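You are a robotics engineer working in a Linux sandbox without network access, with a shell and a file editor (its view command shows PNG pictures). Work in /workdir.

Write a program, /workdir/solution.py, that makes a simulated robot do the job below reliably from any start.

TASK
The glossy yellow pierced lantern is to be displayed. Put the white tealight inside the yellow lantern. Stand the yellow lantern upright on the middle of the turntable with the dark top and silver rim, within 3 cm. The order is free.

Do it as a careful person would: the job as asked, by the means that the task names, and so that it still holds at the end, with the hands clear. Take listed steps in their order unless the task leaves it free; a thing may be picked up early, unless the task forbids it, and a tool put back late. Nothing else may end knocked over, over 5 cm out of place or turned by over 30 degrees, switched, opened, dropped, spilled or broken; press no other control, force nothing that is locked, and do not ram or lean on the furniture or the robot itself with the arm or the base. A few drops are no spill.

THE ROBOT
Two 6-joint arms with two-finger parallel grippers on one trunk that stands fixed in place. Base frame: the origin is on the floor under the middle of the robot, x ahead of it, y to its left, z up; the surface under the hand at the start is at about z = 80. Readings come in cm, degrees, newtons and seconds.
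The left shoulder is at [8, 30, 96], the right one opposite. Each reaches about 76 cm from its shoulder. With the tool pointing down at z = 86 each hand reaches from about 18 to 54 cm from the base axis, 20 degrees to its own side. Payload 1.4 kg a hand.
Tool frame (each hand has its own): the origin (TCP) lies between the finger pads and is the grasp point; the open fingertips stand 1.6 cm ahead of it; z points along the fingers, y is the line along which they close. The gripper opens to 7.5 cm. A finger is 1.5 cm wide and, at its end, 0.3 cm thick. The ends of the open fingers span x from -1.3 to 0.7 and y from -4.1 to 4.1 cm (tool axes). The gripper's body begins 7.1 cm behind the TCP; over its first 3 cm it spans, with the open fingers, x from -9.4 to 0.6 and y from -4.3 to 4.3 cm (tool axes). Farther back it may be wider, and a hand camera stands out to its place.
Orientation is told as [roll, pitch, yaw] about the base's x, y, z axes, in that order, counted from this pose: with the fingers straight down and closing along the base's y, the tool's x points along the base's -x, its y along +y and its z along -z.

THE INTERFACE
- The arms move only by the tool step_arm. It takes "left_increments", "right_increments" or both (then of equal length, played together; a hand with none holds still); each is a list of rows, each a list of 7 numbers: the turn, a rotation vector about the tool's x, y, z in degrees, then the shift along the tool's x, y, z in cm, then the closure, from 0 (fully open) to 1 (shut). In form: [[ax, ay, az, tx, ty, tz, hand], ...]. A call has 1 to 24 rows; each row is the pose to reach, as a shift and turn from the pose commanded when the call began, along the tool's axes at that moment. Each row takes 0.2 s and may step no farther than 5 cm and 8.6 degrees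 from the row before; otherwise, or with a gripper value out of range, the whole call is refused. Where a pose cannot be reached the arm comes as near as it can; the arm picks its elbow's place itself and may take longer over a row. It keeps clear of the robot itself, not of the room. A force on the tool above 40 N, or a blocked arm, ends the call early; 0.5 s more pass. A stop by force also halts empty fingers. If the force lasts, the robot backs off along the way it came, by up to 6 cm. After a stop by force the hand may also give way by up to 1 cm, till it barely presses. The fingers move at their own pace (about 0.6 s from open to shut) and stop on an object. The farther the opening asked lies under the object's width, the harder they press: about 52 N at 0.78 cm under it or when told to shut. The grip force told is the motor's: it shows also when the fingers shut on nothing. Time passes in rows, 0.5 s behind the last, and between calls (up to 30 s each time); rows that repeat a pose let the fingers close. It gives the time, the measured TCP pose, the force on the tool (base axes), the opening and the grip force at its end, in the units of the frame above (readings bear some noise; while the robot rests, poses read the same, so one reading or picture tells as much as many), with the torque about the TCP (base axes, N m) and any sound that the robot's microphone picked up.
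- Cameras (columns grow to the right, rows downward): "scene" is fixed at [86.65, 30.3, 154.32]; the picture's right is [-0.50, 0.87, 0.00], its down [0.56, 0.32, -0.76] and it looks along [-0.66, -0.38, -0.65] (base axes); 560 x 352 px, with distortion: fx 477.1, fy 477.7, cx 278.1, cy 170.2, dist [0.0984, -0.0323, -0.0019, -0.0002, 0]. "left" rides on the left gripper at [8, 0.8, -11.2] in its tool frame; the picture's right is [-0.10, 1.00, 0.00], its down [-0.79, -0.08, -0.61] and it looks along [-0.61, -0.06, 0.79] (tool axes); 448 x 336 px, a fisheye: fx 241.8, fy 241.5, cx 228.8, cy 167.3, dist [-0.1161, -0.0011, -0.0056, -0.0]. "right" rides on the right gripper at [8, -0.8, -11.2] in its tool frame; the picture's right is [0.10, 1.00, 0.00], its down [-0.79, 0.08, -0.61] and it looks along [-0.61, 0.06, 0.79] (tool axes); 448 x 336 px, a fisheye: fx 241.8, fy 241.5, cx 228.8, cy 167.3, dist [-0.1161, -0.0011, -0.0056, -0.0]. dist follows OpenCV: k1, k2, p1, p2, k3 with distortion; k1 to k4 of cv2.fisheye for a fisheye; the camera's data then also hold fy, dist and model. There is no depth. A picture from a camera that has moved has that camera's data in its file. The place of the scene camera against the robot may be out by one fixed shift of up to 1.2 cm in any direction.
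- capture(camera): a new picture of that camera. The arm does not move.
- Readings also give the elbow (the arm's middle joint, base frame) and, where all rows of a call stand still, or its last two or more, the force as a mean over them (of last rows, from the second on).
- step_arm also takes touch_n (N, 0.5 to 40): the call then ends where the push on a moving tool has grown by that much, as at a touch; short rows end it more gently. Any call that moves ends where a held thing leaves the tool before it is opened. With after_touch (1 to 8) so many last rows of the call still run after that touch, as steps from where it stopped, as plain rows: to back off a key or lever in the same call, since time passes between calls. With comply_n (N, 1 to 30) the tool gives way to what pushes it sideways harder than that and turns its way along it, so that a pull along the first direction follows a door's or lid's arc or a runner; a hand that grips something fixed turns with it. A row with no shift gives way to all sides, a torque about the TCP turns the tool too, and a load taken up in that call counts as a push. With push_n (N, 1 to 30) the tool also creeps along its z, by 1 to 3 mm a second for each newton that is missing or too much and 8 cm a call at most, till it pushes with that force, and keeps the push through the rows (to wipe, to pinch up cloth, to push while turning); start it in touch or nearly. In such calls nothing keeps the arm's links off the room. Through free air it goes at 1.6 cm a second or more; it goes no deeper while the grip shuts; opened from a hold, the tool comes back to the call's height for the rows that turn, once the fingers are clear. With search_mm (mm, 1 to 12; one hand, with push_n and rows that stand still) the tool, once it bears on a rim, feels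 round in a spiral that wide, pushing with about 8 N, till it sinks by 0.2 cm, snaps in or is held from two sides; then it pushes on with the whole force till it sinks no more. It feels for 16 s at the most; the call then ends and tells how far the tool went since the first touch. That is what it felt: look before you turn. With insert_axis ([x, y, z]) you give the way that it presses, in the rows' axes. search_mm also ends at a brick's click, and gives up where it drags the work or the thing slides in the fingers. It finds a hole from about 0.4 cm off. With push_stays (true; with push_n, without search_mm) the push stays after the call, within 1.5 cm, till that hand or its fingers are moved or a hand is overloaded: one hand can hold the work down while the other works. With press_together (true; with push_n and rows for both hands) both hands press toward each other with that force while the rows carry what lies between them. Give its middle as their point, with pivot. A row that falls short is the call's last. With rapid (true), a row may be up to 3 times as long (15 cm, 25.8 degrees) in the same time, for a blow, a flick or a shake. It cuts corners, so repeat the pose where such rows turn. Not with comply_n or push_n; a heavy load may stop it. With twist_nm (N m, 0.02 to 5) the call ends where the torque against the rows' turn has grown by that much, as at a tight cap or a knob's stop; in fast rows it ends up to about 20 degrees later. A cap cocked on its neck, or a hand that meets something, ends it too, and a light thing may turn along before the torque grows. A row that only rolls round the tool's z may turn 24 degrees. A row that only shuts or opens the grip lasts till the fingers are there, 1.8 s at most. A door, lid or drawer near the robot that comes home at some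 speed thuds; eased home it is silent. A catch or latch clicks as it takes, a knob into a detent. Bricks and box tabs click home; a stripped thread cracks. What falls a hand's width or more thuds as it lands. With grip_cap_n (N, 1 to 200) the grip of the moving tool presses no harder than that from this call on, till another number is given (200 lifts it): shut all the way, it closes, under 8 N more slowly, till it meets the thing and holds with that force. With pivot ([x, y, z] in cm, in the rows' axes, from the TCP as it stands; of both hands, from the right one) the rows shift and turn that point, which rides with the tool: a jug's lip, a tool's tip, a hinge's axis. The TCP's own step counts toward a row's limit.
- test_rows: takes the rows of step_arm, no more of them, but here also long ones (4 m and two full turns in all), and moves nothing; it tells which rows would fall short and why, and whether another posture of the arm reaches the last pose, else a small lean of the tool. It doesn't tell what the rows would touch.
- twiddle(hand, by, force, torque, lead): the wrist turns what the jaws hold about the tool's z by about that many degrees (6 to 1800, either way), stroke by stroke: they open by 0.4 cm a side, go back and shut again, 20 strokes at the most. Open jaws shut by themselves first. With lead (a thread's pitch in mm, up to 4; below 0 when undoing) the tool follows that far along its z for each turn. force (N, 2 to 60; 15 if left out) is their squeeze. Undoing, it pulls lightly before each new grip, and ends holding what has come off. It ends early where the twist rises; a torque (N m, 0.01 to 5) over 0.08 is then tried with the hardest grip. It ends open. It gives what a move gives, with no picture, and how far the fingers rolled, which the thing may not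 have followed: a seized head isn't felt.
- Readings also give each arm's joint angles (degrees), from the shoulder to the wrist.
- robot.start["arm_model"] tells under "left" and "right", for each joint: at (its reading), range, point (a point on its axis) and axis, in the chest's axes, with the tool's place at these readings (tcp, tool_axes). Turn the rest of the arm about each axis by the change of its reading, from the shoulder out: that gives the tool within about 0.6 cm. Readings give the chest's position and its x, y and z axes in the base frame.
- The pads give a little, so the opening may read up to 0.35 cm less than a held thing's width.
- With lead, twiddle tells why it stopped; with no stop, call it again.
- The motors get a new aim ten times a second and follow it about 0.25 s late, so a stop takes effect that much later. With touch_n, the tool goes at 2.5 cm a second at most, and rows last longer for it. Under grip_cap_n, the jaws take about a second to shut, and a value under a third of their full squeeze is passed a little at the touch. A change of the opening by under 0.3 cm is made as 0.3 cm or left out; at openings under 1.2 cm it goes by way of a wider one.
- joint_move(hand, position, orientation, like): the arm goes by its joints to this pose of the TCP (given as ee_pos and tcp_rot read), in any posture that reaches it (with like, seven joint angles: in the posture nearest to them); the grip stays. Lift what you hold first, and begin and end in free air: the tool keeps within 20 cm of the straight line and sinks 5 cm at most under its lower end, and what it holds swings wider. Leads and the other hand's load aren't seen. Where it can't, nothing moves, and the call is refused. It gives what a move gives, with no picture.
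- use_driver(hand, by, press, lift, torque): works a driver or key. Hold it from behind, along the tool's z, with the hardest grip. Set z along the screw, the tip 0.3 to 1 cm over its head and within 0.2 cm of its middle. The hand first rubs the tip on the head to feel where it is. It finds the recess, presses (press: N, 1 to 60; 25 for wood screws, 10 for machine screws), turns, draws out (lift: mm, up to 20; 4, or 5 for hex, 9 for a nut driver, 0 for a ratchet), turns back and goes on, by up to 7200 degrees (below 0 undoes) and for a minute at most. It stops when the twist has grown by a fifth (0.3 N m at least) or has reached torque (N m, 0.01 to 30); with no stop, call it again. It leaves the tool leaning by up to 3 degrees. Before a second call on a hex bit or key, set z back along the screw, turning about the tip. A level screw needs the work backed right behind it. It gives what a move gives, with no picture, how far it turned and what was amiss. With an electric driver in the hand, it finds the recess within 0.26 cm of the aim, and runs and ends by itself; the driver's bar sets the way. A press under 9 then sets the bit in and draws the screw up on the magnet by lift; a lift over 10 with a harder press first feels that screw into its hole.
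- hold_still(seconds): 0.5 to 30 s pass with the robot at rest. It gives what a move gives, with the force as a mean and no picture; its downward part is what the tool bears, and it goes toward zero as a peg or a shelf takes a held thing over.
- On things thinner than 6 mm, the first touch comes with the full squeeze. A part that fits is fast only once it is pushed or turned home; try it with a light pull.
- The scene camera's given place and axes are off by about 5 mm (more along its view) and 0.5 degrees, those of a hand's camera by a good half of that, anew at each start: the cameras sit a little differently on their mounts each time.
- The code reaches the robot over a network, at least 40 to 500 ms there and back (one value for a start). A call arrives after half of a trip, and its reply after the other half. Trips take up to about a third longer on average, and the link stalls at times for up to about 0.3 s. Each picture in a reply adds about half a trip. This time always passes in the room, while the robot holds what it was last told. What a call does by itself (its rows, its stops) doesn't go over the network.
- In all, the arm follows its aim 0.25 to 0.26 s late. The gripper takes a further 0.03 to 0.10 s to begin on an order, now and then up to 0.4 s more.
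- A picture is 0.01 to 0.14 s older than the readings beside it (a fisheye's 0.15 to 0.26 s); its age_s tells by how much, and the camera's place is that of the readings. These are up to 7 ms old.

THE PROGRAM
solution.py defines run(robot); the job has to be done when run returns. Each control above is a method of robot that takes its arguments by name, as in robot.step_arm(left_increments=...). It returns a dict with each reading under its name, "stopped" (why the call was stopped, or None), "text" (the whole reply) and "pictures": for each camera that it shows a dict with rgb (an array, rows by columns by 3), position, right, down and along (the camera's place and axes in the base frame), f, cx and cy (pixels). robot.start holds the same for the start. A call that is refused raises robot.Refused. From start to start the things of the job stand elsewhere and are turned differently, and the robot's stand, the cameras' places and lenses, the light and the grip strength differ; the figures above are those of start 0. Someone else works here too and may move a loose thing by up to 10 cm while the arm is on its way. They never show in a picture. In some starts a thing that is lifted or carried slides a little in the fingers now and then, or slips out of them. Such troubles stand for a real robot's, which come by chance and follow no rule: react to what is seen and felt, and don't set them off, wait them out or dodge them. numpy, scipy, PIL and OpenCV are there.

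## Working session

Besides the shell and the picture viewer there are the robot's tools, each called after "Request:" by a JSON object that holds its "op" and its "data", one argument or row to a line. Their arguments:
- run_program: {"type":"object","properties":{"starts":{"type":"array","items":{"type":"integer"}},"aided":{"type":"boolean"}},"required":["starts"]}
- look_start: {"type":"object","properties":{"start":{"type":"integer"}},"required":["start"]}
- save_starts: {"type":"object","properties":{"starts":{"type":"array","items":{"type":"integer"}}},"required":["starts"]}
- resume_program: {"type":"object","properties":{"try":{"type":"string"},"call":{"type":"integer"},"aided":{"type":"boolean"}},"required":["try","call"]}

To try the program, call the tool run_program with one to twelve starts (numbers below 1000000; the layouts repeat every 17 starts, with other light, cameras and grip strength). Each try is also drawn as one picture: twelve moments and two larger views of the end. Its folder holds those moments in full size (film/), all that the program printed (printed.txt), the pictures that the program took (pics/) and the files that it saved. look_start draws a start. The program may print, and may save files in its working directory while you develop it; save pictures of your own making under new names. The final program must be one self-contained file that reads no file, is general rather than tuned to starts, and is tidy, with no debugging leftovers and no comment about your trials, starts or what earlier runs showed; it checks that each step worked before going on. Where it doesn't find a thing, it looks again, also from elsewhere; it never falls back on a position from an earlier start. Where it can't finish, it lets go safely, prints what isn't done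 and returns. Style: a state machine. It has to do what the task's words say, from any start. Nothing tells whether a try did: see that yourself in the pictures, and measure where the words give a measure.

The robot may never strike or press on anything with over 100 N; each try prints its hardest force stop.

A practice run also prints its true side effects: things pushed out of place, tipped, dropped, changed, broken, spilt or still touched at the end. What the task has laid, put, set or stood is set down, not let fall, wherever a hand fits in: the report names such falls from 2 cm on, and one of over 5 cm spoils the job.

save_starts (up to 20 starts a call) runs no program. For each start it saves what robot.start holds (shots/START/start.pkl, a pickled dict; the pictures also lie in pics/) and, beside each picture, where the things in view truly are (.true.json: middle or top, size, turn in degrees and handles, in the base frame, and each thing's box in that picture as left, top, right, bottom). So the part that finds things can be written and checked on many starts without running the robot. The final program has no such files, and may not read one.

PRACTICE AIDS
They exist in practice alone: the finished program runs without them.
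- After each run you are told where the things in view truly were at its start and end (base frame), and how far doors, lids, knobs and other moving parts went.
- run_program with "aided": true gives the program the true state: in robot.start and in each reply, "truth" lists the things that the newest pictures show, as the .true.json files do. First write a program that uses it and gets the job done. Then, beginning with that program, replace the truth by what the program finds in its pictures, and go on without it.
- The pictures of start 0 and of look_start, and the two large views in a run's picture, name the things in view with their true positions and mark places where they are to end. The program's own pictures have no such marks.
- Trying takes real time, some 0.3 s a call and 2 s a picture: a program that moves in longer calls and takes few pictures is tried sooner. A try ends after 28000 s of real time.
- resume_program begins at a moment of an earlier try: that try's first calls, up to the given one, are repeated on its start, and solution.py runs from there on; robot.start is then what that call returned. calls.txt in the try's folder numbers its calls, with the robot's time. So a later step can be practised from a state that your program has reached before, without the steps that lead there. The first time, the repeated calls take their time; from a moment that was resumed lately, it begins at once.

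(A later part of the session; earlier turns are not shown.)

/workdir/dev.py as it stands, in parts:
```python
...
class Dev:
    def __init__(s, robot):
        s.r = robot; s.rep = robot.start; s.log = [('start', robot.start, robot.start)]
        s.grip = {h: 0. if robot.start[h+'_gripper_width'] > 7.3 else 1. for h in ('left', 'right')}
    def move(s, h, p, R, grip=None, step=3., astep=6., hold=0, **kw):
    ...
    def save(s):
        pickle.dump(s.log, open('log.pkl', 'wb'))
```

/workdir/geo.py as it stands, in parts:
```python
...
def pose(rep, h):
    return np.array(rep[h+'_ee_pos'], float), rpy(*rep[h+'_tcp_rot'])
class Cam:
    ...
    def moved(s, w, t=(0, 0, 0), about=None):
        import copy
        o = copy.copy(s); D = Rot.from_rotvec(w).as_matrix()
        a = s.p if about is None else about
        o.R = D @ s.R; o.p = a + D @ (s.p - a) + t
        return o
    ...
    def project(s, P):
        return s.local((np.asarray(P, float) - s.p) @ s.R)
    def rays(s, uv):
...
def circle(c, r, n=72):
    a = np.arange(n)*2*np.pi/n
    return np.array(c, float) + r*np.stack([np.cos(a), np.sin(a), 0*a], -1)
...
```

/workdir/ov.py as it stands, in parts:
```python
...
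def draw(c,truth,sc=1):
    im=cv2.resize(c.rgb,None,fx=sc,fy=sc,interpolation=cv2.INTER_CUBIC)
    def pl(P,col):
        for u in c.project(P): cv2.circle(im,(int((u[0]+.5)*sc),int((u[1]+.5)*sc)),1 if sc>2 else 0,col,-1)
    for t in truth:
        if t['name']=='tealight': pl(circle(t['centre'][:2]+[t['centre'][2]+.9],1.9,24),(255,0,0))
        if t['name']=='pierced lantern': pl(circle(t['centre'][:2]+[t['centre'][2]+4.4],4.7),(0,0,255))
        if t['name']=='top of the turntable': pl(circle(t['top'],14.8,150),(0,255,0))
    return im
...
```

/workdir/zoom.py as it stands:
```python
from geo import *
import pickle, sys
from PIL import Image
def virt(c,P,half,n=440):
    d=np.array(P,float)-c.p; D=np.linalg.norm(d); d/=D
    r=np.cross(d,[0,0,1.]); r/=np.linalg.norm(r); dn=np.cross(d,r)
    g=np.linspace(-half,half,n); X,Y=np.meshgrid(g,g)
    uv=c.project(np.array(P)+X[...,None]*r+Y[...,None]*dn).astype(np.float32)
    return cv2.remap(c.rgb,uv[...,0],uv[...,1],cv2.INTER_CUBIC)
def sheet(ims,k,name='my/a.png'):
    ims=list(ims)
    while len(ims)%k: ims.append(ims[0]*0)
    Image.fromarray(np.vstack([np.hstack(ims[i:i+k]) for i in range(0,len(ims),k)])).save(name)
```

View /workdir/my/a.png

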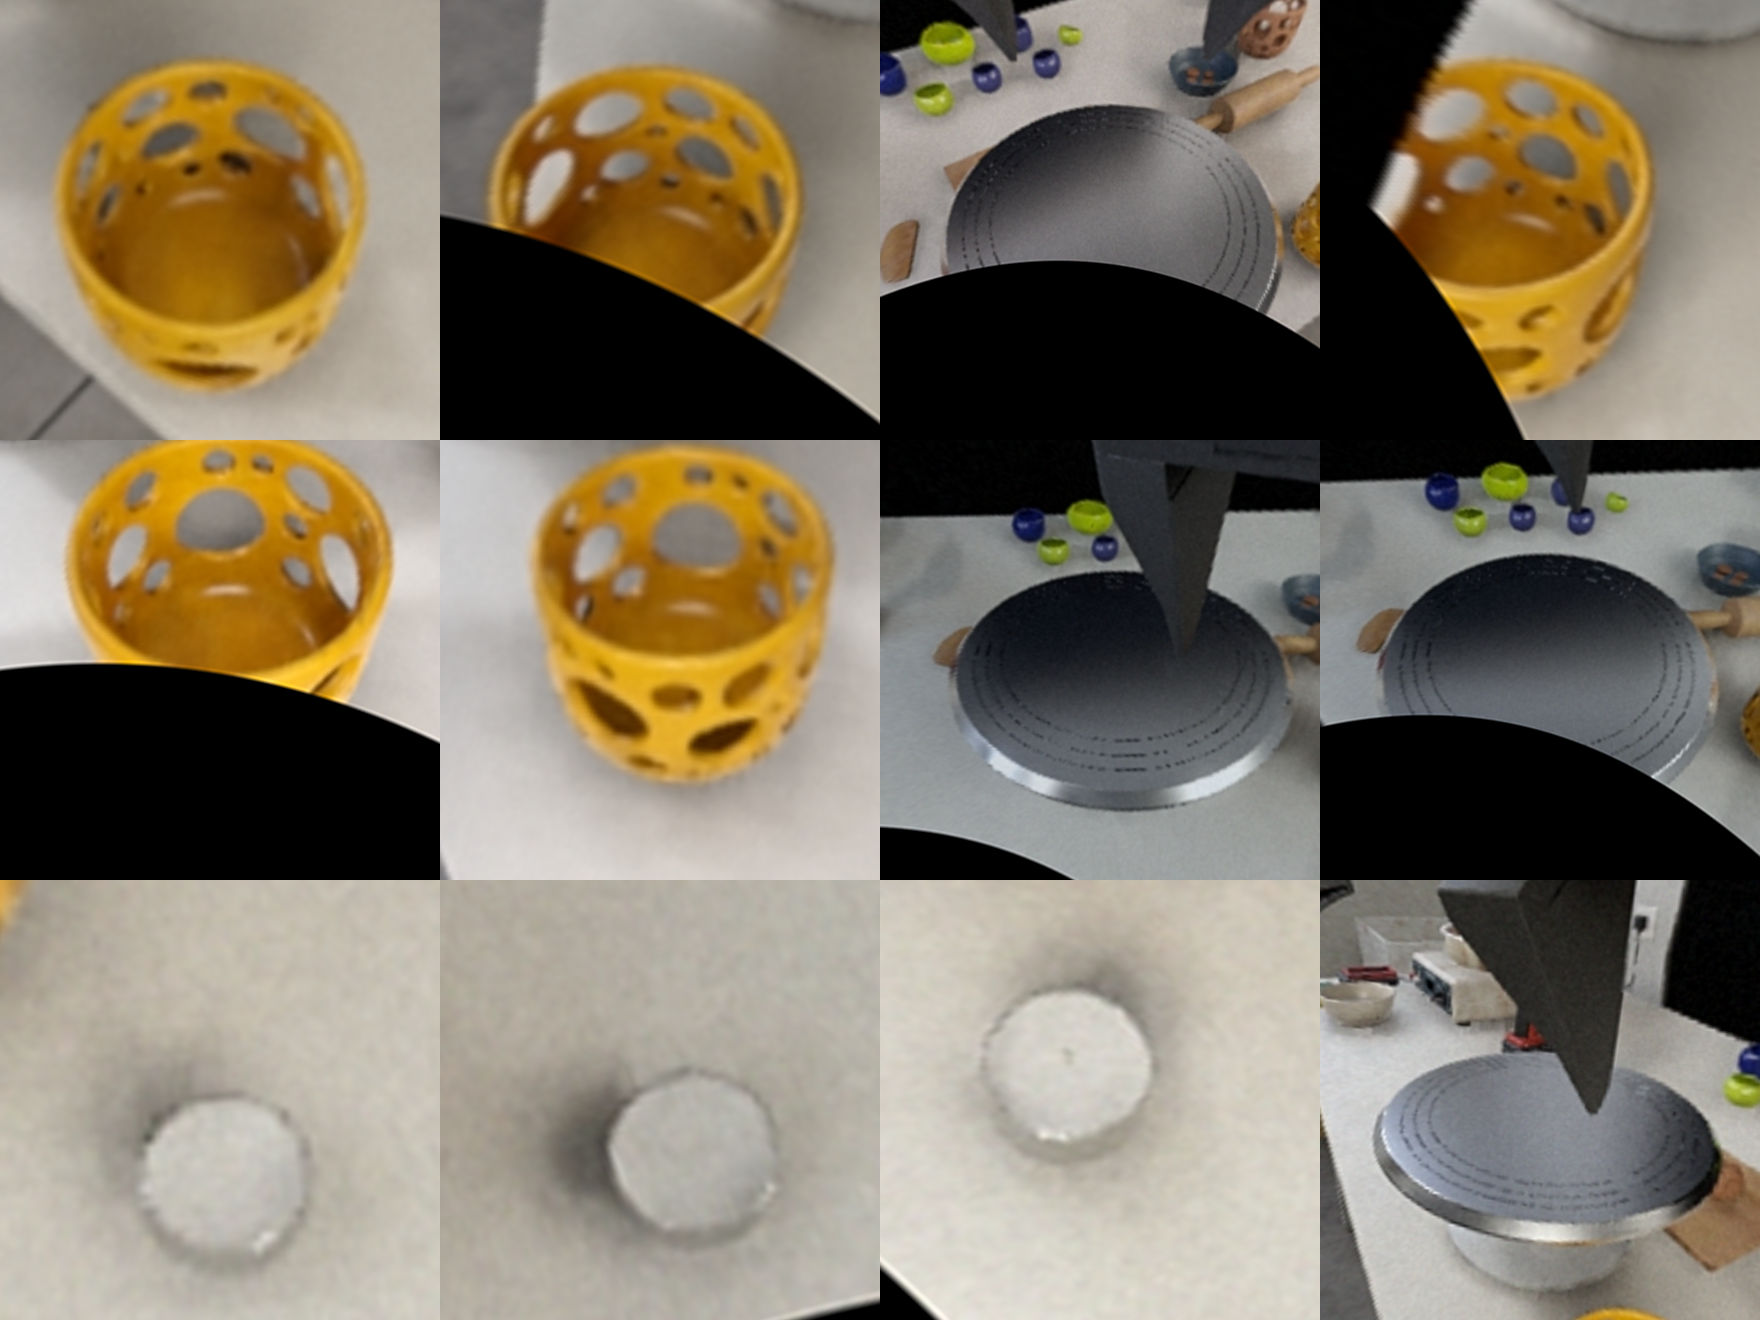

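```bash
cd /workdir; cat > ba.py <<'EOF'
from geo import *
import pickle, sys, itertools
from scipy.optimize import least_squares
np.set_printoptions(precision=2, suppress=True, linewidth=200)
def fk(h,q):
    sg=1 if h=='right' else -1
    q=np.radians(q)
    A=Rot.from_rotvec([0,0,q[0]*sg]).as_matrix()
    d=lambda a:np.array([np.sin(a),0,np.cos(a)])
    a2=q[1]+q[2]-np.radians(13.77); a3=q[1]+q[2]+q[3]
    u=d(a3); W=np.array([2,0,0])+26.39*d(q[1])+25.23*d(a2)+7.39*u
    a6=np.cross([0,1,0],u); l=sg*(np.pi/2-q[4]); z=u*np.cos(l)+np.array([0,1,0])*np.sin(l)
    x=Rot.from_rotvec(z*q[5]*sg).apply(a6)
    R=A@np.stack([x,np.cross(z,x),z],1)
    return A@W+[6,-30*sg,96]+4.39*R[:,0]+16.64*R[:,2],R
def feats(c):
    # features in a stereographic-like resampling are close enough to the fisheye itself
    g=cv2.cvtColor(c.rgb,cv2.COLOR_RGB2GRAY); g=cv2.resize(g,None,fx=2,fy=2,interpolation=cv2.INTER_CUBIC)
    g=cv2.createCLAHE(2,(4,4)).apply(g)
    m=np.zeros(g.shape,np.uint8); cv2.circle(m,(int(c.c[0]*2),int(c.c[1]*2)),430,255,-1)
    for poly in [[(160,120),(185,120),(175,225),(280,225),(280,128),(308,128),(378,235),(340,310),(300,336),(150,336),(70,240)]]:
        cv2.fillPoly(m,[np.array(poly)*2],0)
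    k,d=cv2.SIFT_create(contrastThreshold=0.02).detectAndCompute(g,m)
    d=np.sqrt(d/d.sum(1,keepdims=True))
    return (np.array([p.pt for p in k])+.25)/2-.5,d
def load(run,h):
    L=pickle.load(open(run+'/log.pkl','rb')); out=[]
    for t,r,rep in L:
        if t.startswith('cap '+h) or t=='start':
            c=Cam(r['pictures'][h]); c.tp,c.tR=pose(rep,h); c.q=np.delete(rep[h+'_joint angles'],2); out.append(c)
    return out,{t['name']:t for t in L[0][1]['truth']}
def matches(C):
    F=[feats(c) for c in C]; M=[]
    for i,j in itertools.combinations(range(len(C)),2):
        m=[a for a,b in cv2.BFMatcher().knnMatch(F[i][1],F[j][1],k=2) if a.distance<.75*b.distance]
        if len(m)<15: continue
        a=C[i].rays(F[i][0][[x.queryIdx for x in m]])@C[i].R; b=C[j].rays(F[j][0][[x.trainIdx for x in m]])@C[j].R
        E,k=cv2.findEssentialMat(a[:,:2]/a[:,2:],b[:,:2]/b[:,2:],np.eye(3),cv2.RANSAC,.999,.004)
        k=k.ravel()>0
        if k.sum()>=12 and np.linalg.norm(C[i].p-C[j].p)>2: M.append((i,j,a[k],b[k]))
    return M
def epi(P,M):
    r=[]
    for i,j,a,b in M:
        A=a@P[i][1].T; B=b@P[j][1].T; t=P[j][0]-P[i][0]; t=t/np.linalg.norm(t)
        n1=np.cross(t,A); n2=np.cross(t,B)
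        r.append((n1*B).sum(1)/np.sqrt((n1**2).sum(1)+(n2**2).sum(1)+1e-6)*241)
    return np.concatenate(r)
if __name__=='__main__':
  for run in sys.argv[1:]:
    for h in ('right','left'):
        C,tr=load(run,h); M=matches(C)
        def poses(x,mode):
            P=[]
            for k,c in enumerate(C):
                p0,Ra=fk(h,c.q); p1,Rb=fk(h,c.q+x[:6])
                D=Rb@Ra.T; tp=c.tp+p1-p0; tR=D@c.tR
                e=x[12+6*k:18+6*k] if mode=='free' else np.zeros(6)
                tR=tR@Rot.from_rotvec(x[6:9]+e[:3],degrees=True).as_matrix()
                tp=tp+e[3:]
                P.append((tp+tR@(c.tR.T@(c.p-c.tp)+x[9:12]), tR@c.tR.T@c.R))
            return P
        for mode,sig in [('tool',[1e-3]*6+[4]*3+[.4]*3),('joint',[3]*6+[.3]*3+[.3]*3),('free',[3]*6+[.3]*3+[.3]*3+([.5]*3+[.3]*3)*len(C))]:
            sig=np.array(sig); x0=np.zeros(len(sig))
            if mode=='free': x0[:12]=s.x
            s=least_squares(lambda x:np.concatenate([epi(poses(x,mode),M)/.5,x/sig]),x0,loss='soft_l1',x_scale=sig,max_nfev=25)
            r=epi(poses(s.x,mode),M)
            print(run[-8:],h,mode,len(r),'med',round(np.median(abs(r)),3),s.x[:12])
        if run==sys.argv[1]: print(s.x[12:].reshape(-1,6))
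EOF
time python3 ba.py runs/003_start0 runs/003_start3 runs/003_start7 runs/003_start12
```

```text
3_start0 right tool 794 med 0.47 [-0.    0.   -0.   -0.   -0.    0.    0.24 -0.56  4.51  0.74  0.16 -0.27]
3_start0 right joint 794 med 0.313 [-0.13  1.53  0.42 -1.67 -0.58  4.22  0.76  0.    0.04  0.48  0.23 -0.44]
3_start0 right free 794 med 0.29 [-0.03  0.63 -0.78  0.21 -0.19  3.86  0.25  0.08  0.03  0.   -0.04 -0.11]
[[ 0.    0.    0.   -0.    0.   -0.  ]
 [ 0.1  -0.17  0.06  0.04  0.03  0.03]
 [-0.1  -0.21 -0.13  0.09 -0.04  0.03]
 [ 0.15 -0.01  0.09 -0.04 -0.19  0.06]
 [-0.04  1.23 -0.12 -0.24  0.09  1.25]
 [ 0.06 -0.7  -0.16 -0.13 -0.11 -0.62]
 [ 0.88 -0.06  0.42 -0.06  0.96 -0.27]
 [-0.18  0.19 -0.16  0.1  -0.07  0.1 ]
 [ 0.08  0.15  0.14 -0.01  0.1  -0.35]
 [ 0.04  0.28  0.01  0.27 -0.15  0.25]]
3_start0 left tool 417 med 0.788 [-0.    0.    0.    0.   -0.   -0.    1.98  0.97  5.   -0.59  0.71 -0.8 ]
3_start0 left joint 417 med 0.275 [ 0.37  1.25  1.59  1.76 -0.06 -4.07  0.43 -0.14  0.   -0.87  0.04 -1.44]
3_start0 left free 417 med 0.305 [-0.38  0.16  0.05  3.34 -0.67 -2.95  0.02 -0.02  0.03  0.   -0.18 -0.02]
[[-0.    0.   -0.    0.    0.    0.  ]
 [ 0.13  0.2   0.09  0.18 -0.21  0.11]
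 [-0.05  0.09  0.17  0.07  0.14  0.16]
 [-0.06 -0.31  0.15  0.05 -0.04 -0.3 ]
 [ 0.22  0.34  0.13 -0.1  -0.03 -0.19]
 [ 0.1  -0.49 -0.11  0.12 -0.03 -0.18]
 [-0.32  0.01 -0.42 -1.89  0.16  0.87]]
3_start3 right tool 819 med 0.967 [-0.    0.    0.    0.   -0.    0.   -0.67  1.18 -0.6   1.03  0.12 -0.59]
3_start3 right joint 819 med 0.333 [-0.08  0.57  1.57  1.3  -1.14 -0.72  0.35 -0.22 -0.01  0.85  0.37 -0.53]
3_start3 right free 819 med 0.236 [-0.02  0.56  0.89  2.1  -0.98 -0.68  0.04 -0.13 -0.02  0.21  0.16 -0.17]
3_start3 left tool 598 med 0.594 [-0.    0.    0.    0.   -0.   -0.    1.39  1.   -1.65  0.19  0.39 -0.45]
3_start3 left joint 598 med 0.3 [-2.29 -0.28 -1.69  4.5  -0.93  2.54  0.48  0.32 -0.03 -0.12  0.07 -0.54]
3_start3 left free 598 med 0.239 [-0.04 -0.18  0.35  3.11 -0.56  2.83  0.05  0.06 -0.02 -0.02 -0.01  0.02]
3_start7 right tool 610 med 0.782 [-0.   -0.   -0.   -0.   -0.   -0.   -0.71 -1.72 -4.26  0.53 -1.29  0.04]
3_start7 right joint 610 med 0.392 [ 0.13  0.52  0.24 -3.61 -0.73 -4.56  0.51  0.1  -0.04  0.3   0.2   0.08]
3_start7 right free 610 med 0.33 [-0.58 -0.07  5.24 -6.94 -1.12 -5.51  0.05  0.09 -0.    0.14 -0.41 -0.06]
3_start7 left tool 450 med 0.422 [-0.    0.   -0.   -0.   -0.    0.    0.5  -0.05 -1.75  0.66  0.33 -0.9 ]
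3_start7 left joint 450 med 0.336 [-0.1   1.22  1.48 -3.04 -0.35  1.03  0.61  0.55 -0.02  0.4   0.34 -1.05]
3_start7 left free 450 med 0.238 [-0.01  0.57 -0.34 -0.49 -0.42  1.31  0.02  0.06 -0.02  0.11  0.15 -0.08]
_start12 right tool 629 med 0.84 [ 0.    0.    0.    0.    0.   -0.    1.76  0.5  -4.86  0.67  1.91 -0.02]
_start12 right joint 629 med 0.384 [ 0.09 -0.14  0.57  2.07  2.11 -3.47 -0.26 -0.32  0.02  0.57 -0.21  0.3 ]
_start12 right free 629 med 0.4 [ 0.15 -1.41  0.09  2.72  1.1  -5.01 -0.07  0.08 -0.   -0.24 -0.53 -0.04]
_start12 left tool 985 med 0.779 [ 0.    0.    0.    0.   -0.    0.    1.87  0.33  1.26  1.59  2.91  0.75]
_start12 left joint 985 med 0.315 [ 1.06  0.56  0.09  2.18 -1.22 -0.96  0.68 -0.34 -0.05  0.26  1.05 -0.35]
_start12 left free 985 med 0.222 [ -0.2   -1.4  -26.99  28.42  -0.45   5.03  -0.15  -0.19  -0.05   0.45   0.13  -0.13]
real	0m39.173s
user	1m0.268s
sys	0m0.676s
```

```bash
cd /workdir; python3 -c "
import cv2,numpy as np
from PIL import Image
ims=[]
for f in ['000_right','019_right']:
    im=np.array(Image.open(f'runs/002_start0/pics/{f}.png').convert('RGB')) if f!='000_right' else __import__('pickle').load(open('shots/0/start.pkl','rb'))['pictures']['right']['rgb']
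    im=(255*(im/255.)**.6).astype(np.uint8)
    im=cv2.resize(im[110:336,70:390],None,fx=4,fy=4,interpolation=cv2.INTER_CUBIC)
    for x in range(80,390,20):
        cv2.line(im,(int((x-70+.5)*4),0),(int((x-70+.5)*4),10),(255,0,0)); cv2.putText(im,str(x),(int((x-70)*4)-12,24),0,.4,(255,0,0))
        for y in range(120,336,20): cv2.circle(im,(int((x-70+.5)*4),int((y-110+.5)*4)),1,(255,0,0),-1)
    for y in range(120,336,20): cv2.putText(im,str(y),(0,int((y-110+.5)*4)+4),0,.4,(255,0,0))
    ims.append(im)
Image.fromarray(np.vstack([ims[0][:760],ims[1][:760]])).save('my/a.png')
"
```

```text
(no output)
```

View /workdir/my/a.png

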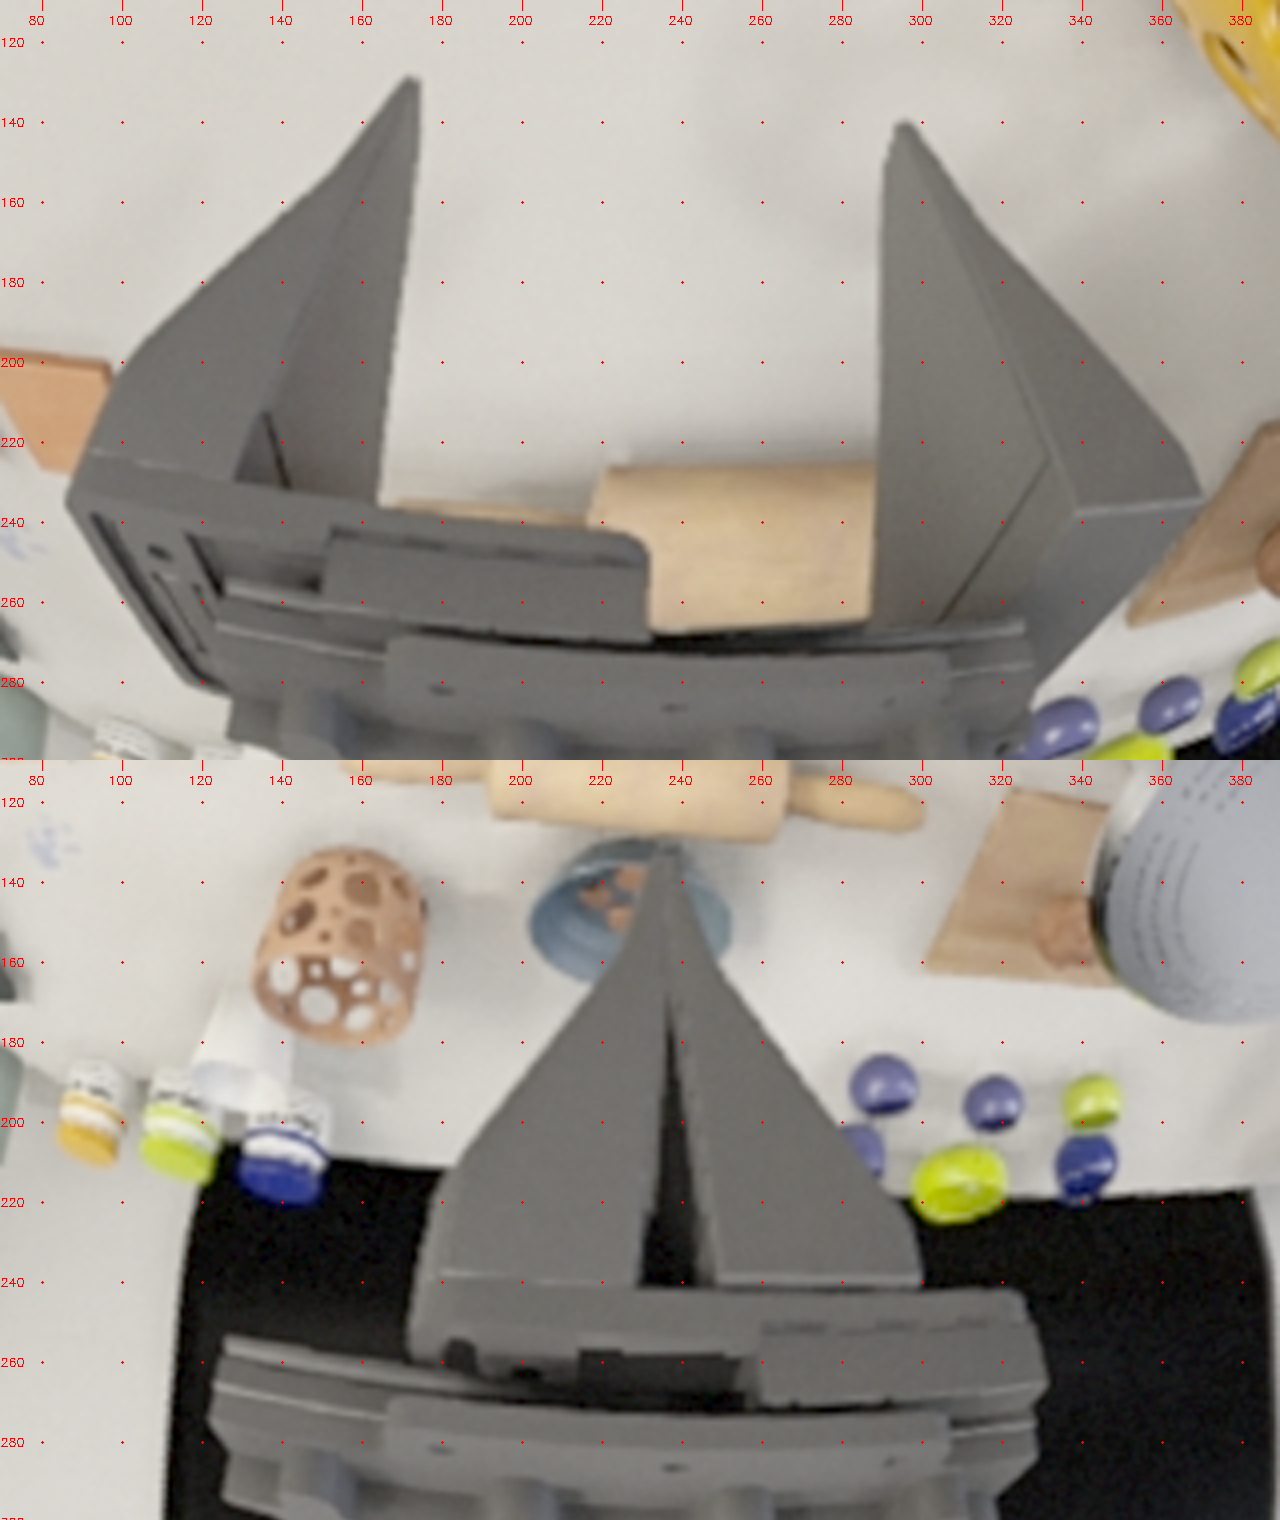

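```bash
cd /workdir; python3 -c "
from geo import *
import pickle
np.set_printoptions(precision=2,suppress=True)
st=pickle.load(open('shots/0/start.pkl','rb'))
c=Cam(st['pictures']['right']); p,R=pose(st,'right')
c.p=R.T@(c.p-p); c.R=R.T@c.R
print(c.p,c.R.T)
print(c.project([[0,3.75,1.6],[0,-3.75,1.6],[0,0,1.6],[0,0,0],[.6,0,1.6]]))
def tri(a,b,s):
    da,db=c.rays(a),c.rays(b); A=np.stack([da,-db],1); t=np.linalg.lstsq(A,[0,s*3.755,0],rcond=None)[0]
    return c.p+db*t[1], np.linalg.norm(A@t-[0,s*3.755,0]).round(2)
print('R tip',tri((296,140),(238.5,131),1))
print('L tip',tri((172,128.5),(234,130),-1))
print('R knee',tri((315,167),(250,163),1))
print('L knee',tri((152,154),(220,161),-1))
print('R shoulder',tri((364,219),(296,220),1))
print('L shoulder',tri((103,197),(181,213),-1))
print('R base out',tri((370,234),(300,239),1))
print('R base in',tri((339,237.5),(249,239),1))
print('L base out',tri((92,222),(177,237),-1))
print('L base in',tri((128,228),(230,239),-1))
for uv in [(291,150),(289.5,200),(287,262),(174,140),(169,190),(164,236)]:
    d=c.rays(uv); y=3.755*np.sign(uv[0]-230); print(uv,c.p+d*(y-c.p[1])/d[1])
"
python3 -c "
import pickle,numpy as np,cv2
from PIL import Image
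ims=[]
for s in range(17):
    im=pickle.load(open(f'shots/{s}/start.pkl','rb'))['pictures']['right']['rgb']
    ims.append(cv2.resize(im[115:165,150:320],None,fx=2,fy=2,interpolation=cv2.INTER_CUBIC))
    p=pickle.load(open(f'shots/{s}/start.pkl','rb'))['pictures']['right']; print(s,p['f'],p['cx'],p['cy'],p['dist'],p['rgb'].shape, p['age_s'])
ims+=[ims[0]*0]*3
Image.fromarray(np.vstack([np.hstack(ims[i:i+4]) for i in range(0,20,4)])).save('my/a.png')
"
```

```text
[  8.05  -0.85 -11.21] [[ 0.1   1.    0.  ]
 [-0.79  0.08 -0.61]
 [-0.61  0.06  0.79]]
[[287.04 150.1 ]
 [171.03 140.54]
 [229.83 144.79]
 [229.92 159.71]
 [230.8  136.61]]
R tip (array([0.98, 0.43, 1.71]), np.float64(0.18))
L tip (array([1.16, 0.13, 1.45]), np.float64(0.17))
R knee (array([ 0.69,  0.98, -1.11]), np.float64(0.08))
L knee (array([ 0.49, -0.58, -0.88]), np.float64(0.1))
R shoulder (array([ 0.91,  2.63, -5.11]), np.float64(0.03))
L shoulder (array([ 0.58, -2.09, -4.79]), np.float64(0.25))
R base out (array([ 0.91,  2.62, -6.1 ]), np.float64(0.0))
R base in (array([ 1.15,  0.54, -6.28]), np.float64(0.01))
L base out (array([ 0.75, -2.05, -6.15]), np.float64(0.02))
L base in (array([ 1.16, -0.13, -6.33]), np.float64(0.01))
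(291, 150) [0.47 3.75 0.9 ]
(289.5, 200) [-1.63  3.75 -1.35]
(287, 262) [-3.82  3.75 -4.46]
(174, 140) [-0.55 -3.75  2.56]
(169, 190) [-2.94 -3.75  0.14]
(164, 236) [-4.43 -3.75 -2.6 ]
0 241.8 228.8 167.3 [-0.1161 -0.0011 -0.0056 -0.    ] (336, 448, 3) 0.173
1 241.8 228.8 167.3 [-0.1161 -0.0011 -0.0056 -0.    ] (336, 448, 3) 0.241
2 241.8 228.8 167.3 [-0.1161 -0.0011 -0.0056 -0.    ] (336, 448, 3) 0.189
3 241.8 228.8 167.3 [-0.1161 -0.0011 -0.0056 -0.    ] (336, 448, 3) 0.242
4 241.8 228.8 167.3 [-0.1161 -0.0011 -0.0056 -0.    ] (336, 448, 3) 0.205
5 241.8 228.8 167.3 [-0.1161 -0.0011 -0.0056 -0.    ] (336, 448, 3) 0.162
6 241.8 228.8 167.3 [-0.1161 -0.0011 -0.0056 -0.    ] (336, 448, 3) 0.23
7 241.8 228.8 167.3 [-0.1161 -0.0011 -0.0056 -0.    ] (336, 448, 3) 0.197
8 241.8 228.8 167.3 [-0.1161 -0.0011 -0.0056 -0.    ] (336, 448, 3) 0.215
9 241.8 228.8 167.3 [-0.1161 -0.0011 -0.0056 -0.    ] (336, 448, 3) 0.236
10 241.8 228.8 167.3 [-0.1161 -0.0011 -0.0056 -0.    ] (336, 448, 3) 0.219
11 241.8 228.8 167.3 [-0.1161 -0.0011 -0.0056 -0.    ] (336, 448, 3) 0.228
12 241.8 228.8 167.3 [-0.1161 -0.0011 -0.0056 -0.    ] (336, 448, 3) 0.185
13 241.8 228.8 167.3 [-0.1161 -0.0011 -0.0056 -0.    ] (336, 448, 3) 0.179
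14 241.8 228.8 167.3 [-0.1161 -0.0011 -0.0056 -0.    ] (336, 448, 3) 0.214
15 241.8 228.8 167.3 [-0.1161 -0.0011 -0.0056 -0.    ] (336, 448, 3) 0.168
16 241.8 228.8 167.3 [-0.1161 -0.0011 -0.0056 -0.    ] (336, 448, 3) 0.227
```

```bash
cd /workdir; cat > vis.py <<'EOF'
from geo import *
from scipy.optimize import least_squares
from scipy.spatial import ConvexHull
from scipy.ndimage import map_coordinates
def rings(profile, n=90):
    return np.concatenate([circle([0, 0, h], r, n) for r, h in profile])
def silhouette(eye, P, n):
    """n points on the outline of the convex point set P as seen from eye, and the direction of the outline there"""
    d = P.mean(0) - eye; d /= np.linalg.norm(d)
    a = np.cross(d, [0.3, 0.5, 0.81]); a /= np.linalg.norm(a); b = np.cross(d, a)
    Q = P - eye; g = np.stack([Q @ a, Q @ b], -1)/np.maximum(Q @ d, .3)[:, None]
    k = ConvexHull(g).vertices; k = np.r_[k, k[0]]
    s = np.r_[0, np.cumsum(np.linalg.norm(np.diff(g[k], axis=0), axis=1))]
    t = (np.arange(n) + .5)*s[-1]/n
    return np.stack([np.interp(t, s, P[k, i]) for i in range(3)], -1)
def normals(uv):
    t = np.roll(uv, -1, 0) - np.roll(uv, 1, 0); t /= np.linalg.norm(t, axis=1, keepdims=True) + 1e-9
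    n = np.stack([t[:, 1], -t[:, 0]], -1)
    return n*np.sign(((uv - uv.mean(0))*n).sum())
def sample(img, uv):
    uv = uv.astype(np.float32)
    return cv2.remap(img, uv[..., 0], uv[..., 1], cv2.INTER_CUBIC, borderMode=cv2.BORDER_REPLICATE)
FINGER = np.array([[.9, 0, 1.6], [.9, .3, 1.6], [-.3, 0, 1.6], [.7, .8, -1], [.7, 2.4, -5], [.7, 2.4, -7], [.7, 0, -7], [-6.5, 0, -6], [-6.5, 2.4, -7]])
def visible(cam, h=None, rep=None, grow=3):
    H, W = cam.rgb.shape[:2]; m = np.zeros((H, W), np.uint8); m[2:-2, 2:-2] = 1
    if cam.fish:
        v, u = np.mgrid[:H, :W]; m[np.hypot(u - cam.c[0], v - cam.c[1]) > 222] = 0
        p, R = pose(rep, h); g = np.zeros_like(m); w = rep[h+'_gripper_width']/2
        parts = [(FINGER[:5].tolist() + [[-4.5, 0, -3.5]], 1), (FINGER[3:], 1)]
        for s in (1, -1):
            for part, _ in parts:
                cv2.fillConvexPoly(g, cv2.convexHull(cam.project(p + (np.array(part) + [0, w, 0])*[1, s, 1] @ R.T).round().astype(np.int32)), 1)
        body = np.array([[x, y, z] for x in (.9, -9) for y in (-5, 5) for z in (-6.1, -12)])
        cv2.fillConvexPoly(g, cv2.convexHull(cam.project(p + body @ R.T).round().astype(np.int32)), 1)
        m[cv2.dilate(g, np.ones((2*grow+1,)*2, np.uint8)) > 0] = 0
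    return m
def edge_search(img, vis, uv, nrm, reach, kind):
    s = np.arange(-reach - 1, reach + 1.01, .5)
    pts = uv[:, None] + s[None, :, None]*nrm[:, None]; tan = nrm[:, ::-1]*[1, -1]
    prof = sum(sample(img, pts + k*tan[:, None]) for k in (-1, 0, 1))/3
    ok = cv2.remap(vis, *np.moveaxis(pts.astype(np.float32), -1, 0), cv2.INTER_NEAREST) > 0
    g = prof[:, :-2] - prof[:, 2:]
    if kind == 'any': g = np.linalg.norm(g.reshape(g.shape[0], g.shape[1], -1), axis=-1)
    if kind == 'rise': g = -g
    s = s[1:-1]; ok = ok[:, 1:-1]
    peak = np.zeros_like(ok); peak[:, 1:-1] = (g[:, 1:-1] > g[:, :-2]) & (g[:, 1:-1] >= g[:, 2:])
    sc = np.where(peak & ok & (g > 0), np.sqrt(np.maximum(g, 0))*np.exp(-.5*(s/reach)**2*2), 0)
    k = np.clip(sc.argmax(1), 1, len(s) - 2); i = np.arange(len(uv))
    a, b, c = g[i, k-1], g[i, k], g[i, k+1]
    off = s[k] + .5*np.clip(.5*(a - c)/np.minimum(a - 2*b + c, -1e-6), -1, 1)
    return uv + off[:, None]*nrm, np.where((sc[i, k] > 0) & ok[:, len(s)//2], b, 0), ok[:, len(s)//2]
def yellow(rgb):
    f = rgb.astype(np.float32); r, g, b = np.moveaxis(f, -1, 0)
    return (g - b)/(g + 12)
def yellow_mask(rgb):
    f = cv2.GaussianBlur(rgb.astype(np.float32), (0, 0), .7); r, g, b = np.moveaxis(f, -1, 0)
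    return ((g - b > .5*g + 4) & (r > 1.08*g)).astype(np.uint8)
EOF
cat > cal.py <<'EOF'
from vis import *
from ba import fk
import pickle, sys
from zoom import sheet
np.set_printoptions(precision=2, suppress=True, linewidth=200)
HS=np.array([0,.5,1.2,2,3,4.5,6,7.5,8.7,8.93])
shape0=np.array([3.2,3.9,4.4,4.75,5.0,5.1,5.08,5.0,4.9,4.75, 14.2,14.8,1.2,1.85,1.6,3.5,17.])
def models(sh,tr,eye):
    out=[]
    T=np.array(tr['top of the turntable']['top']); Lc=np.array(tr['pierced lantern']['centre'][:2]+[80.]); t=np.array(tr['tealight']['centre'][:2]+[80.])
    out.append(('L',silhouette(eye-Lc,rings(zip(sh[:10],HS)),80)+Lc))
    out.append(('T',circle(T,sh[10],100)))
    out.append(('t',circle(t+[0,0,sh[14]],sh[13],30)))
    for dy in (-62,-72):
        c=T+[10,dy,0]; c[2]=80.9; g=np.linspace(-.7,.7,5); o=np.ones(5)
        sq=np.concatenate([np.stack([g,-o],1),np.stack([o,g],1),np.stack([-g,o],1),np.stack([-o,-g],1)])*sh[15]
        box=np.array([[x*sh[15],y*sh[15],z] for x in (-1,1) for y in (-1,1) for z in (0,-.9)])
        out.append(('S',silhouette(eye-c,box,32)+c))
    return out
def load(run):
    L=pickle.load(open(run+'/log.pkl','rb')); C=[]
    for t,r,rep in L:
        for h in (['scene','right','left'] if t=='start' else [t.split()[1]] if t.startswith('cap') else []):
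            c=Cam(r['pictures'][h]); c.h=h; c.rep=rep; c.vis=visible(c,h,rep)
            c.Y=yellow(c.rgb); c.F=cv2.GaussianBlur(c.rgb.astype(np.float32),(0,0),.6); c.G=c.F.mean(-1)
            c.O=(c.F[...,0]-c.F[...,2])/(c.F[...,0]+15)
            if h!='scene': c.tp,c.tR=pose(rep,h); c.q=np.delete(rep[h+'_joint angles'],2)
            C.append(c)
    return C,{t['name']:t for t in L[0][1]['truth']}
def corr(c,x):
    if c.h=='scene': return c.moved(np.radians(x[:3]),x[3:6])
    return c.moved(c.tR@np.radians(x[:3]),c.tR@x[3:6],c.tp)
def match(c,cc,sh,tr,reach):
    E=[]
    for k,P in models(sh,tr,cc.p):
        uv=cc.project(P); n=normals(uv)
        img,kind,thr={'L':(c.Y,'fall',.08),'T':(c.F,'any',8),'t':(c.G,'fall',3),'S':(c.O,'fall',.04)}[k]
        e,g,ok=edge_search(img,c.vis,uv,n,reach if k!='t' else min(reach,4),kind); m=g>thr
        if k=='t' and reach>4: m[:]=False
        E.append((k,P,e,n,m,ok))
    return E
def res(cc,E):
    return np.concatenate([((cc.project(P[m])-e[m])*n[m]).sum(1) for k,P,e,n,m,ok in E])
def solve(c,sh,tr,x,reaches,x0=None):
    sig=np.array([3,3,4,1.,1,1]) if c.h!='scene' else np.array([.5]*3+[1]*3)
    for reach in reaches:
        E=match(c,corr(c,x),sh,tr,reach)
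        s=least_squares(lambda x:np.r_[res(corr(c,x),E),x/sig*.7],x,loss='cauchy',f_scale=max(.5,reach/4),max_nfev=10); x=s.x
    r=res(corr(c,x),E)
    return x,np.exp(-r**2/2/.7**2).sum(),np.sqrt(np.diag(np.linalg.inv(s.jac.T@s.jac)))*.7
if __name__=='__main__':
    sh=shape0; ALL={}
    for run in sys.argv[1:]:
        C,tr=load(run)
        for c in C:
            starts=[np.array([a,b,z,0,0,0.]) for z in (-4,0,4) for a,b in [(0,0),(0,2.5),(0,-2.5)]] if c.h!='scene' else [np.zeros(6)]
            c.x,c.score,c.sd=max((solve(c,sh,tr,x,[12,8,5,3,2]) for x in starts),key=lambda a:a[1])
            print(run[-8:],c.h,c.x,int(c.score),c.sd)
        ALL[run]=(C,tr)
    pickle.dump(ALL,open('my/cal.pkl','wb'))
EOF
time python3 cal.py runs/003_start0 runs/003_start3 runs/003_start7 runs/003_start12 | cut -c1-120 | tail -38
```

```text
3_start7 scene [-0.08 -0.18  0.49  0.07  0.55 -0.38] 149 [0.09 0.22 0.1  0.29 0.17 0.26]
3_start7 right [-0.14 -2.41 -4.65 -0.43 -0.5  -0.23] 131 [0.09 0.34 0.14 0.05 0.07 0.09]
3_start7 left [ 1.83 -0.75  0.11  0.13  2.31 -0.54] 97 [0.19 0.36 0.42 0.38 0.27 0.16]
3_start7 right [ 0.46 -3.48 -4.31 -0.47  0.41 -0.11] 151 [0.12 0.45 0.13 0.17 0.07 0.13]
3_start7 right [ 0.15 -3.13 -4.88 -0.55  0.21 -0.62] 191 [0.1  0.26 0.08 0.14 0.07 0.06]
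3_start7 right [ 1.63 -2.1  -4.16 -0.74 -0.16 -0.33] 113 [0.23 0.19 0.13 0.08 0.09 0.13]
3_start7 right [-1.18 -2.66 -3.91 -0.19  0.31 -0.25] 173 [0.07 0.19 0.08 0.07 0.04 0.06]
3_start7 right [ 0.23 -2.11 -3.53 -0.9   0.22 -0.31] 100 [0.2  0.19 0.14 0.06 0.07 0.12]
3_start7 right [-0.19  0.49 -5.65 -1.28 -1.55 -0.72] 65 [0.9  0.61 0.22 0.18 0.36 0.08]
3_start7 right [ 0.23 -4.05 -4.5  -0.13  0.07 -0.12] 169 [0.09 0.23 0.11 0.09 0.06 0.05]
3_start7 right [ 0.19 -3.25 -5.43 -0.57 -0.02 -0.93] 97 [0.16 0.15 0.14 0.05 0.06 0.11]
3_start7 right [ 0.35 -2.95 -4.21 -0.59  0.33 -0.21] 149 [0.13 0.48 0.12 0.17 0.07 0.13]
3_start7 left [ 0.23 -1.14 -0.7   0.42  0.38 -0.71] 129 [0.15 0.24 0.18 0.1  0.09 0.07]
3_start7 left [-0.12 -0.05 -1.49  0.1   0.13 -1.03] 133 [0.18 0.2  0.12 0.09 0.08 0.1 ]
3_start7 left [ 0.27 -0.43 -1.25  0.42  0.07 -0.97] 156 [0.08 0.12 0.08 0.05 0.04 0.06]
3_start7 left [ 0.3  -1.16 -0.88  0.47  0.13 -0.91] 144 [0.13 0.2  0.11 0.1  0.08 0.09]
3_start7 left [-0.24 -0.55 -1.09  0.53  0.03 -0.85] 133 [0.15 0.11 0.11 0.06 0.06 0.06]
3_start7 left [-0.48 -0.34 -1.31  0.52  0.13 -1.13] 136 [0.16 0.12 0.16 0.06 0.06 0.13]
3_start7 scene [-0.23  0.29  0.04  1.24  0.89 -0.38] 191 [0.1  0.17 0.09 0.18 0.16 0.22]
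_start12 scene [-1.11 -0.16  0.47 -0.46  1.15  0.62] 164 [0.21 0.2  0.22 0.43 0.19 0.34]
_start12 right [ 0.54 -2.23 -4.28 -0.03 -0.9   1.68] 79 [0.15 0.5  0.32 0.1  0.26 0.19]
_start12 left [ 1.35  2.42  0.44  0.77  0.53 -0.58] 96 [0.26 0.71 0.31 0.34 0.28 0.18]
_start12 right [ 2.56  0.49 -3.24  0.06  0.    1.01] 114 [0.11 0.46 0.15 0.17 0.11 0.17]
_start12 right [ 2.17  1.81 -3.97 -0.11  0.19  0.54] 188 [0.11 0.22 0.11 0.13 0.1  0.07]
_start12 right [ 1.17  2.7  -3.54 -0.03 -0.11  0.53] 123 [0.28 0.18 0.09 0.08 0.15 0.09]
_start12 right [ 2.99  0.81 -3.95 -0.44 -0.27  0.45] 161 [0.08 0.17 0.11 0.07 0.07 0.07]
_start12 right [ 2.41  2.31 -3.92 -0.26 -0.37  0.75] 151 [0.16 0.2  0.11 0.09 0.09 0.07]
_start12 right [ 1.65  0.66 -3.47  0.08  0.74  1.1 ] 78 [0.56 0.58 0.16 0.21 0.2  0.19]
_start12 right [ 2.18  0.81 -3.64  0.26  0.48  0.59] 136 [0.12 0.33 0.15 0.12 0.11 0.09]
_start12 right [ 1.92  2.15 -4.04 -0.08 -0.28  0.86] 146 [0.11 0.2  0.08 0.07 0.05 0.04]
_start12 right [ 2.61  0.6  -3.25  0.06  0.01  0.94] 112 [0.12 0.52 0.16 0.19 0.11 0.19]
_start12 left [1.31 2.14 1.35 0.56 0.82 0.26] 130 [0.13 0.19 0.19 0.1  0.08 0.08]
_start12 left [ 0.76  3.29  0.03  0.22  0.6  -0.06] 139 [0.12 0.19 0.17 0.11 0.06 0.11]
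_start12 left [0.14 2.89 1.47 0.62 0.82 0.29] 124 [0.13 0.17 0.13 0.08 0.06 0.08]
_start12 left [1.35 2.24 1.49 0.65 0.39 0.47] 158 [0.14 0.24 0.11 0.13 0.09 0.07]
_start12 left [ 0.95  3.43 -0.28  0.26  0.59 -0.13] 128 [0.27 0.18 0.21 0.12 0.1  0.11]
_start12 left [2.57 1.61 0.6  0.75 0.29 0.09] 123 [0.19 0.11 0.14 0.07 0.07 0.12]
_start12 scene [-1.16 -0.19  0.42 -0.53  1.12  0.73] 158 [0.22 0.21 0.21 0.42 0.2  0.35]
real	0m34.911s
user	0m33.986s
sys	0m1.013s
```

```bash
cd /workdir; cat > cal2.py <<'EOF'
from cal import *
ALL=pickle.load(open('my/cal.pkl','rb')); sh=shape0.copy()
def modelidx(sh,tr,eye,base):
    pass
for it in range(4):
    # Gauss-Newton on shape with poses marginalised
    H=np.zeros((len(sh),)*2); b=np.zeros(len(sh))
    for run,(C,tr) in ALL.items():
        for c in C:
            c.x,c.score,c.sd=solve(c,sh,tr,c.x,[3,2])
            if c.score<110: continue
            cc=corr(c,c.x); E=match(c,cc,sh,tr,2); r=res(cc,E)
            def rs(s2):
                out=[]
                for (k,P,e,n,m,ok),(k2,P2) in zip(E,models(s2,tr,cc.p)):
                    # distance along the normal to the changed outline
                    u=cc.project(P); u2=cc.project(P2); j=np.linalg.norm(u[:,None]-u2[None],axis=-1).argmin(1)
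                    out.append((((u2[j]-u)*(n+normals(u2)[j])/2).sum(1)+((u-e)*n).sum(1))[m])
                return np.concatenate(out)
            Js=np.stack([(rs(sh+.03*np.eye(len(sh))[i])-rs(sh-.03*np.eye(len(sh))[i]))/.06 for i in range(len(sh))],1)
            Jx=np.stack([(res(corr(c,c.x+.01*np.eye(6)[i]),E)-r)/.01 for i in range(6)],1)
            w=1/(1+(r/.5)**2); A=Jx.T@(w[:,None]*Jx)+np.eye(6)*.3; B=Jx.T@(w[:,None]*Js)
            H+=Js.T@(w[:,None]*Js)-B.T@np.linalg.solve(A,B); b+=Js.T@(w*r)-B.T@np.linalg.solve(A,Jx.T@(w*r))
    lam=np.eye(len(sh))*100
    sh=sh-np.linalg.solve(H+lam,b); print(sh)
pickle.dump((ALL,sh),open('my/cal2.pkl','wb'))
ims=[]
for run,(C,tr) in ALL.items():
    for h in ('right','left'):
        X=np.array([c.x for c in C if c.h==h and c.score>110]); print(run,h,len(X),X.mean(0),X.std(0))
for run,i in [('runs/003_start3',5),('runs/003_start7',13),('runs/003_start12',10),('runs/003_start0',3)]:
    C,tr=ALL[run]; c=C[i]; cc=corr(c,c.x); im=cv2.resize(c.rgb,None,fx=3,fy=3,interpolation=cv2.INTER_CUBIC)
    im[cv2.resize(c.vis,None,fx=3,fy=3)==0,2]=140
    for k,P,e,n,m,ok in match(c,cc,sh,tr,2):
        for u in cc.project(P): cv2.circle(im,(int(u[0]*3+1.5),int(u[1]*3+1.5)),1,(255,0,0),-1)
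    ims.append(im[:660,300:1300])
sheet(ims,2)
EOF
time python3 cal2.py
```

```text
[ 3.2   3.88  4.38  4.74  4.94  5.01  5.    4.97  4.91  4.76 14.32 14.8   1.2   1.79  1.52  3.34 17.  ]
[ 3.2   3.88  4.37  4.74  4.91  4.98  4.96  4.95  4.92  4.78 14.38 14.8   1.2   1.77  1.5   3.3  17.  ]
[ 3.2   3.87  4.36  4.73  4.89  4.96  4.94  4.94  4.92  4.8  14.42 14.8   1.2   1.76  1.49  3.29 17.  ]
[ 3.21  3.87  4.35  4.73  4.87  4.95  4.93  4.93  4.92  4.81 14.44 14.8   1.2   1.75  1.48  3.28 17.  ]
runs/003_start0 right 6 [ 0.13 -1.03  4.21 -0.11 -0.07 -0.29] [0.24 0.13 0.17 0.06 0.07 0.09]
runs/003_start0 left 6 [-0.65  2.99  3.58  0.35  0.5   0.36] [1.69 0.63 0.42 0.25 0.58 0.11]
runs/003_start3 right 8 [-0.22  1.99 -0.39  0.64 -0.06 -0.03] [0.59 0.23 0.34 0.18 0.22 0.14]
runs/003_start3 left 6 [-0.5   2.04 -2.58  0.92  0.42 -0.03] [0.58 0.29 0.34 0.13 0.28 0.21]
runs/003_start7 right 8 [ 0.14 -3.01 -4.53 -0.5   0.07 -0.28] [0.84 0.27 0.26 0.18 0.23 0.14]
runs/003_start7 left 6 [-0.56 -0.79 -1.16  0.4  -0.11 -0.82] [0.32 0.43 0.15 0.13 0.04 0.17]
runs/003_start12 right 8 [ 2.09  1.55 -3.82 -0.08 -0.2   0.65] [0.43 0.69 0.26 0.11 0.21 0.1 ]
runs/003_start12 left 7 [0.65 2.06 1.02 0.75 0.32 0.35] [0.58 0.26 0.42 0.16 0.26 0.3 ]
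real	0m21.092s
user	0m20.599s
sys	0m0.688s
```

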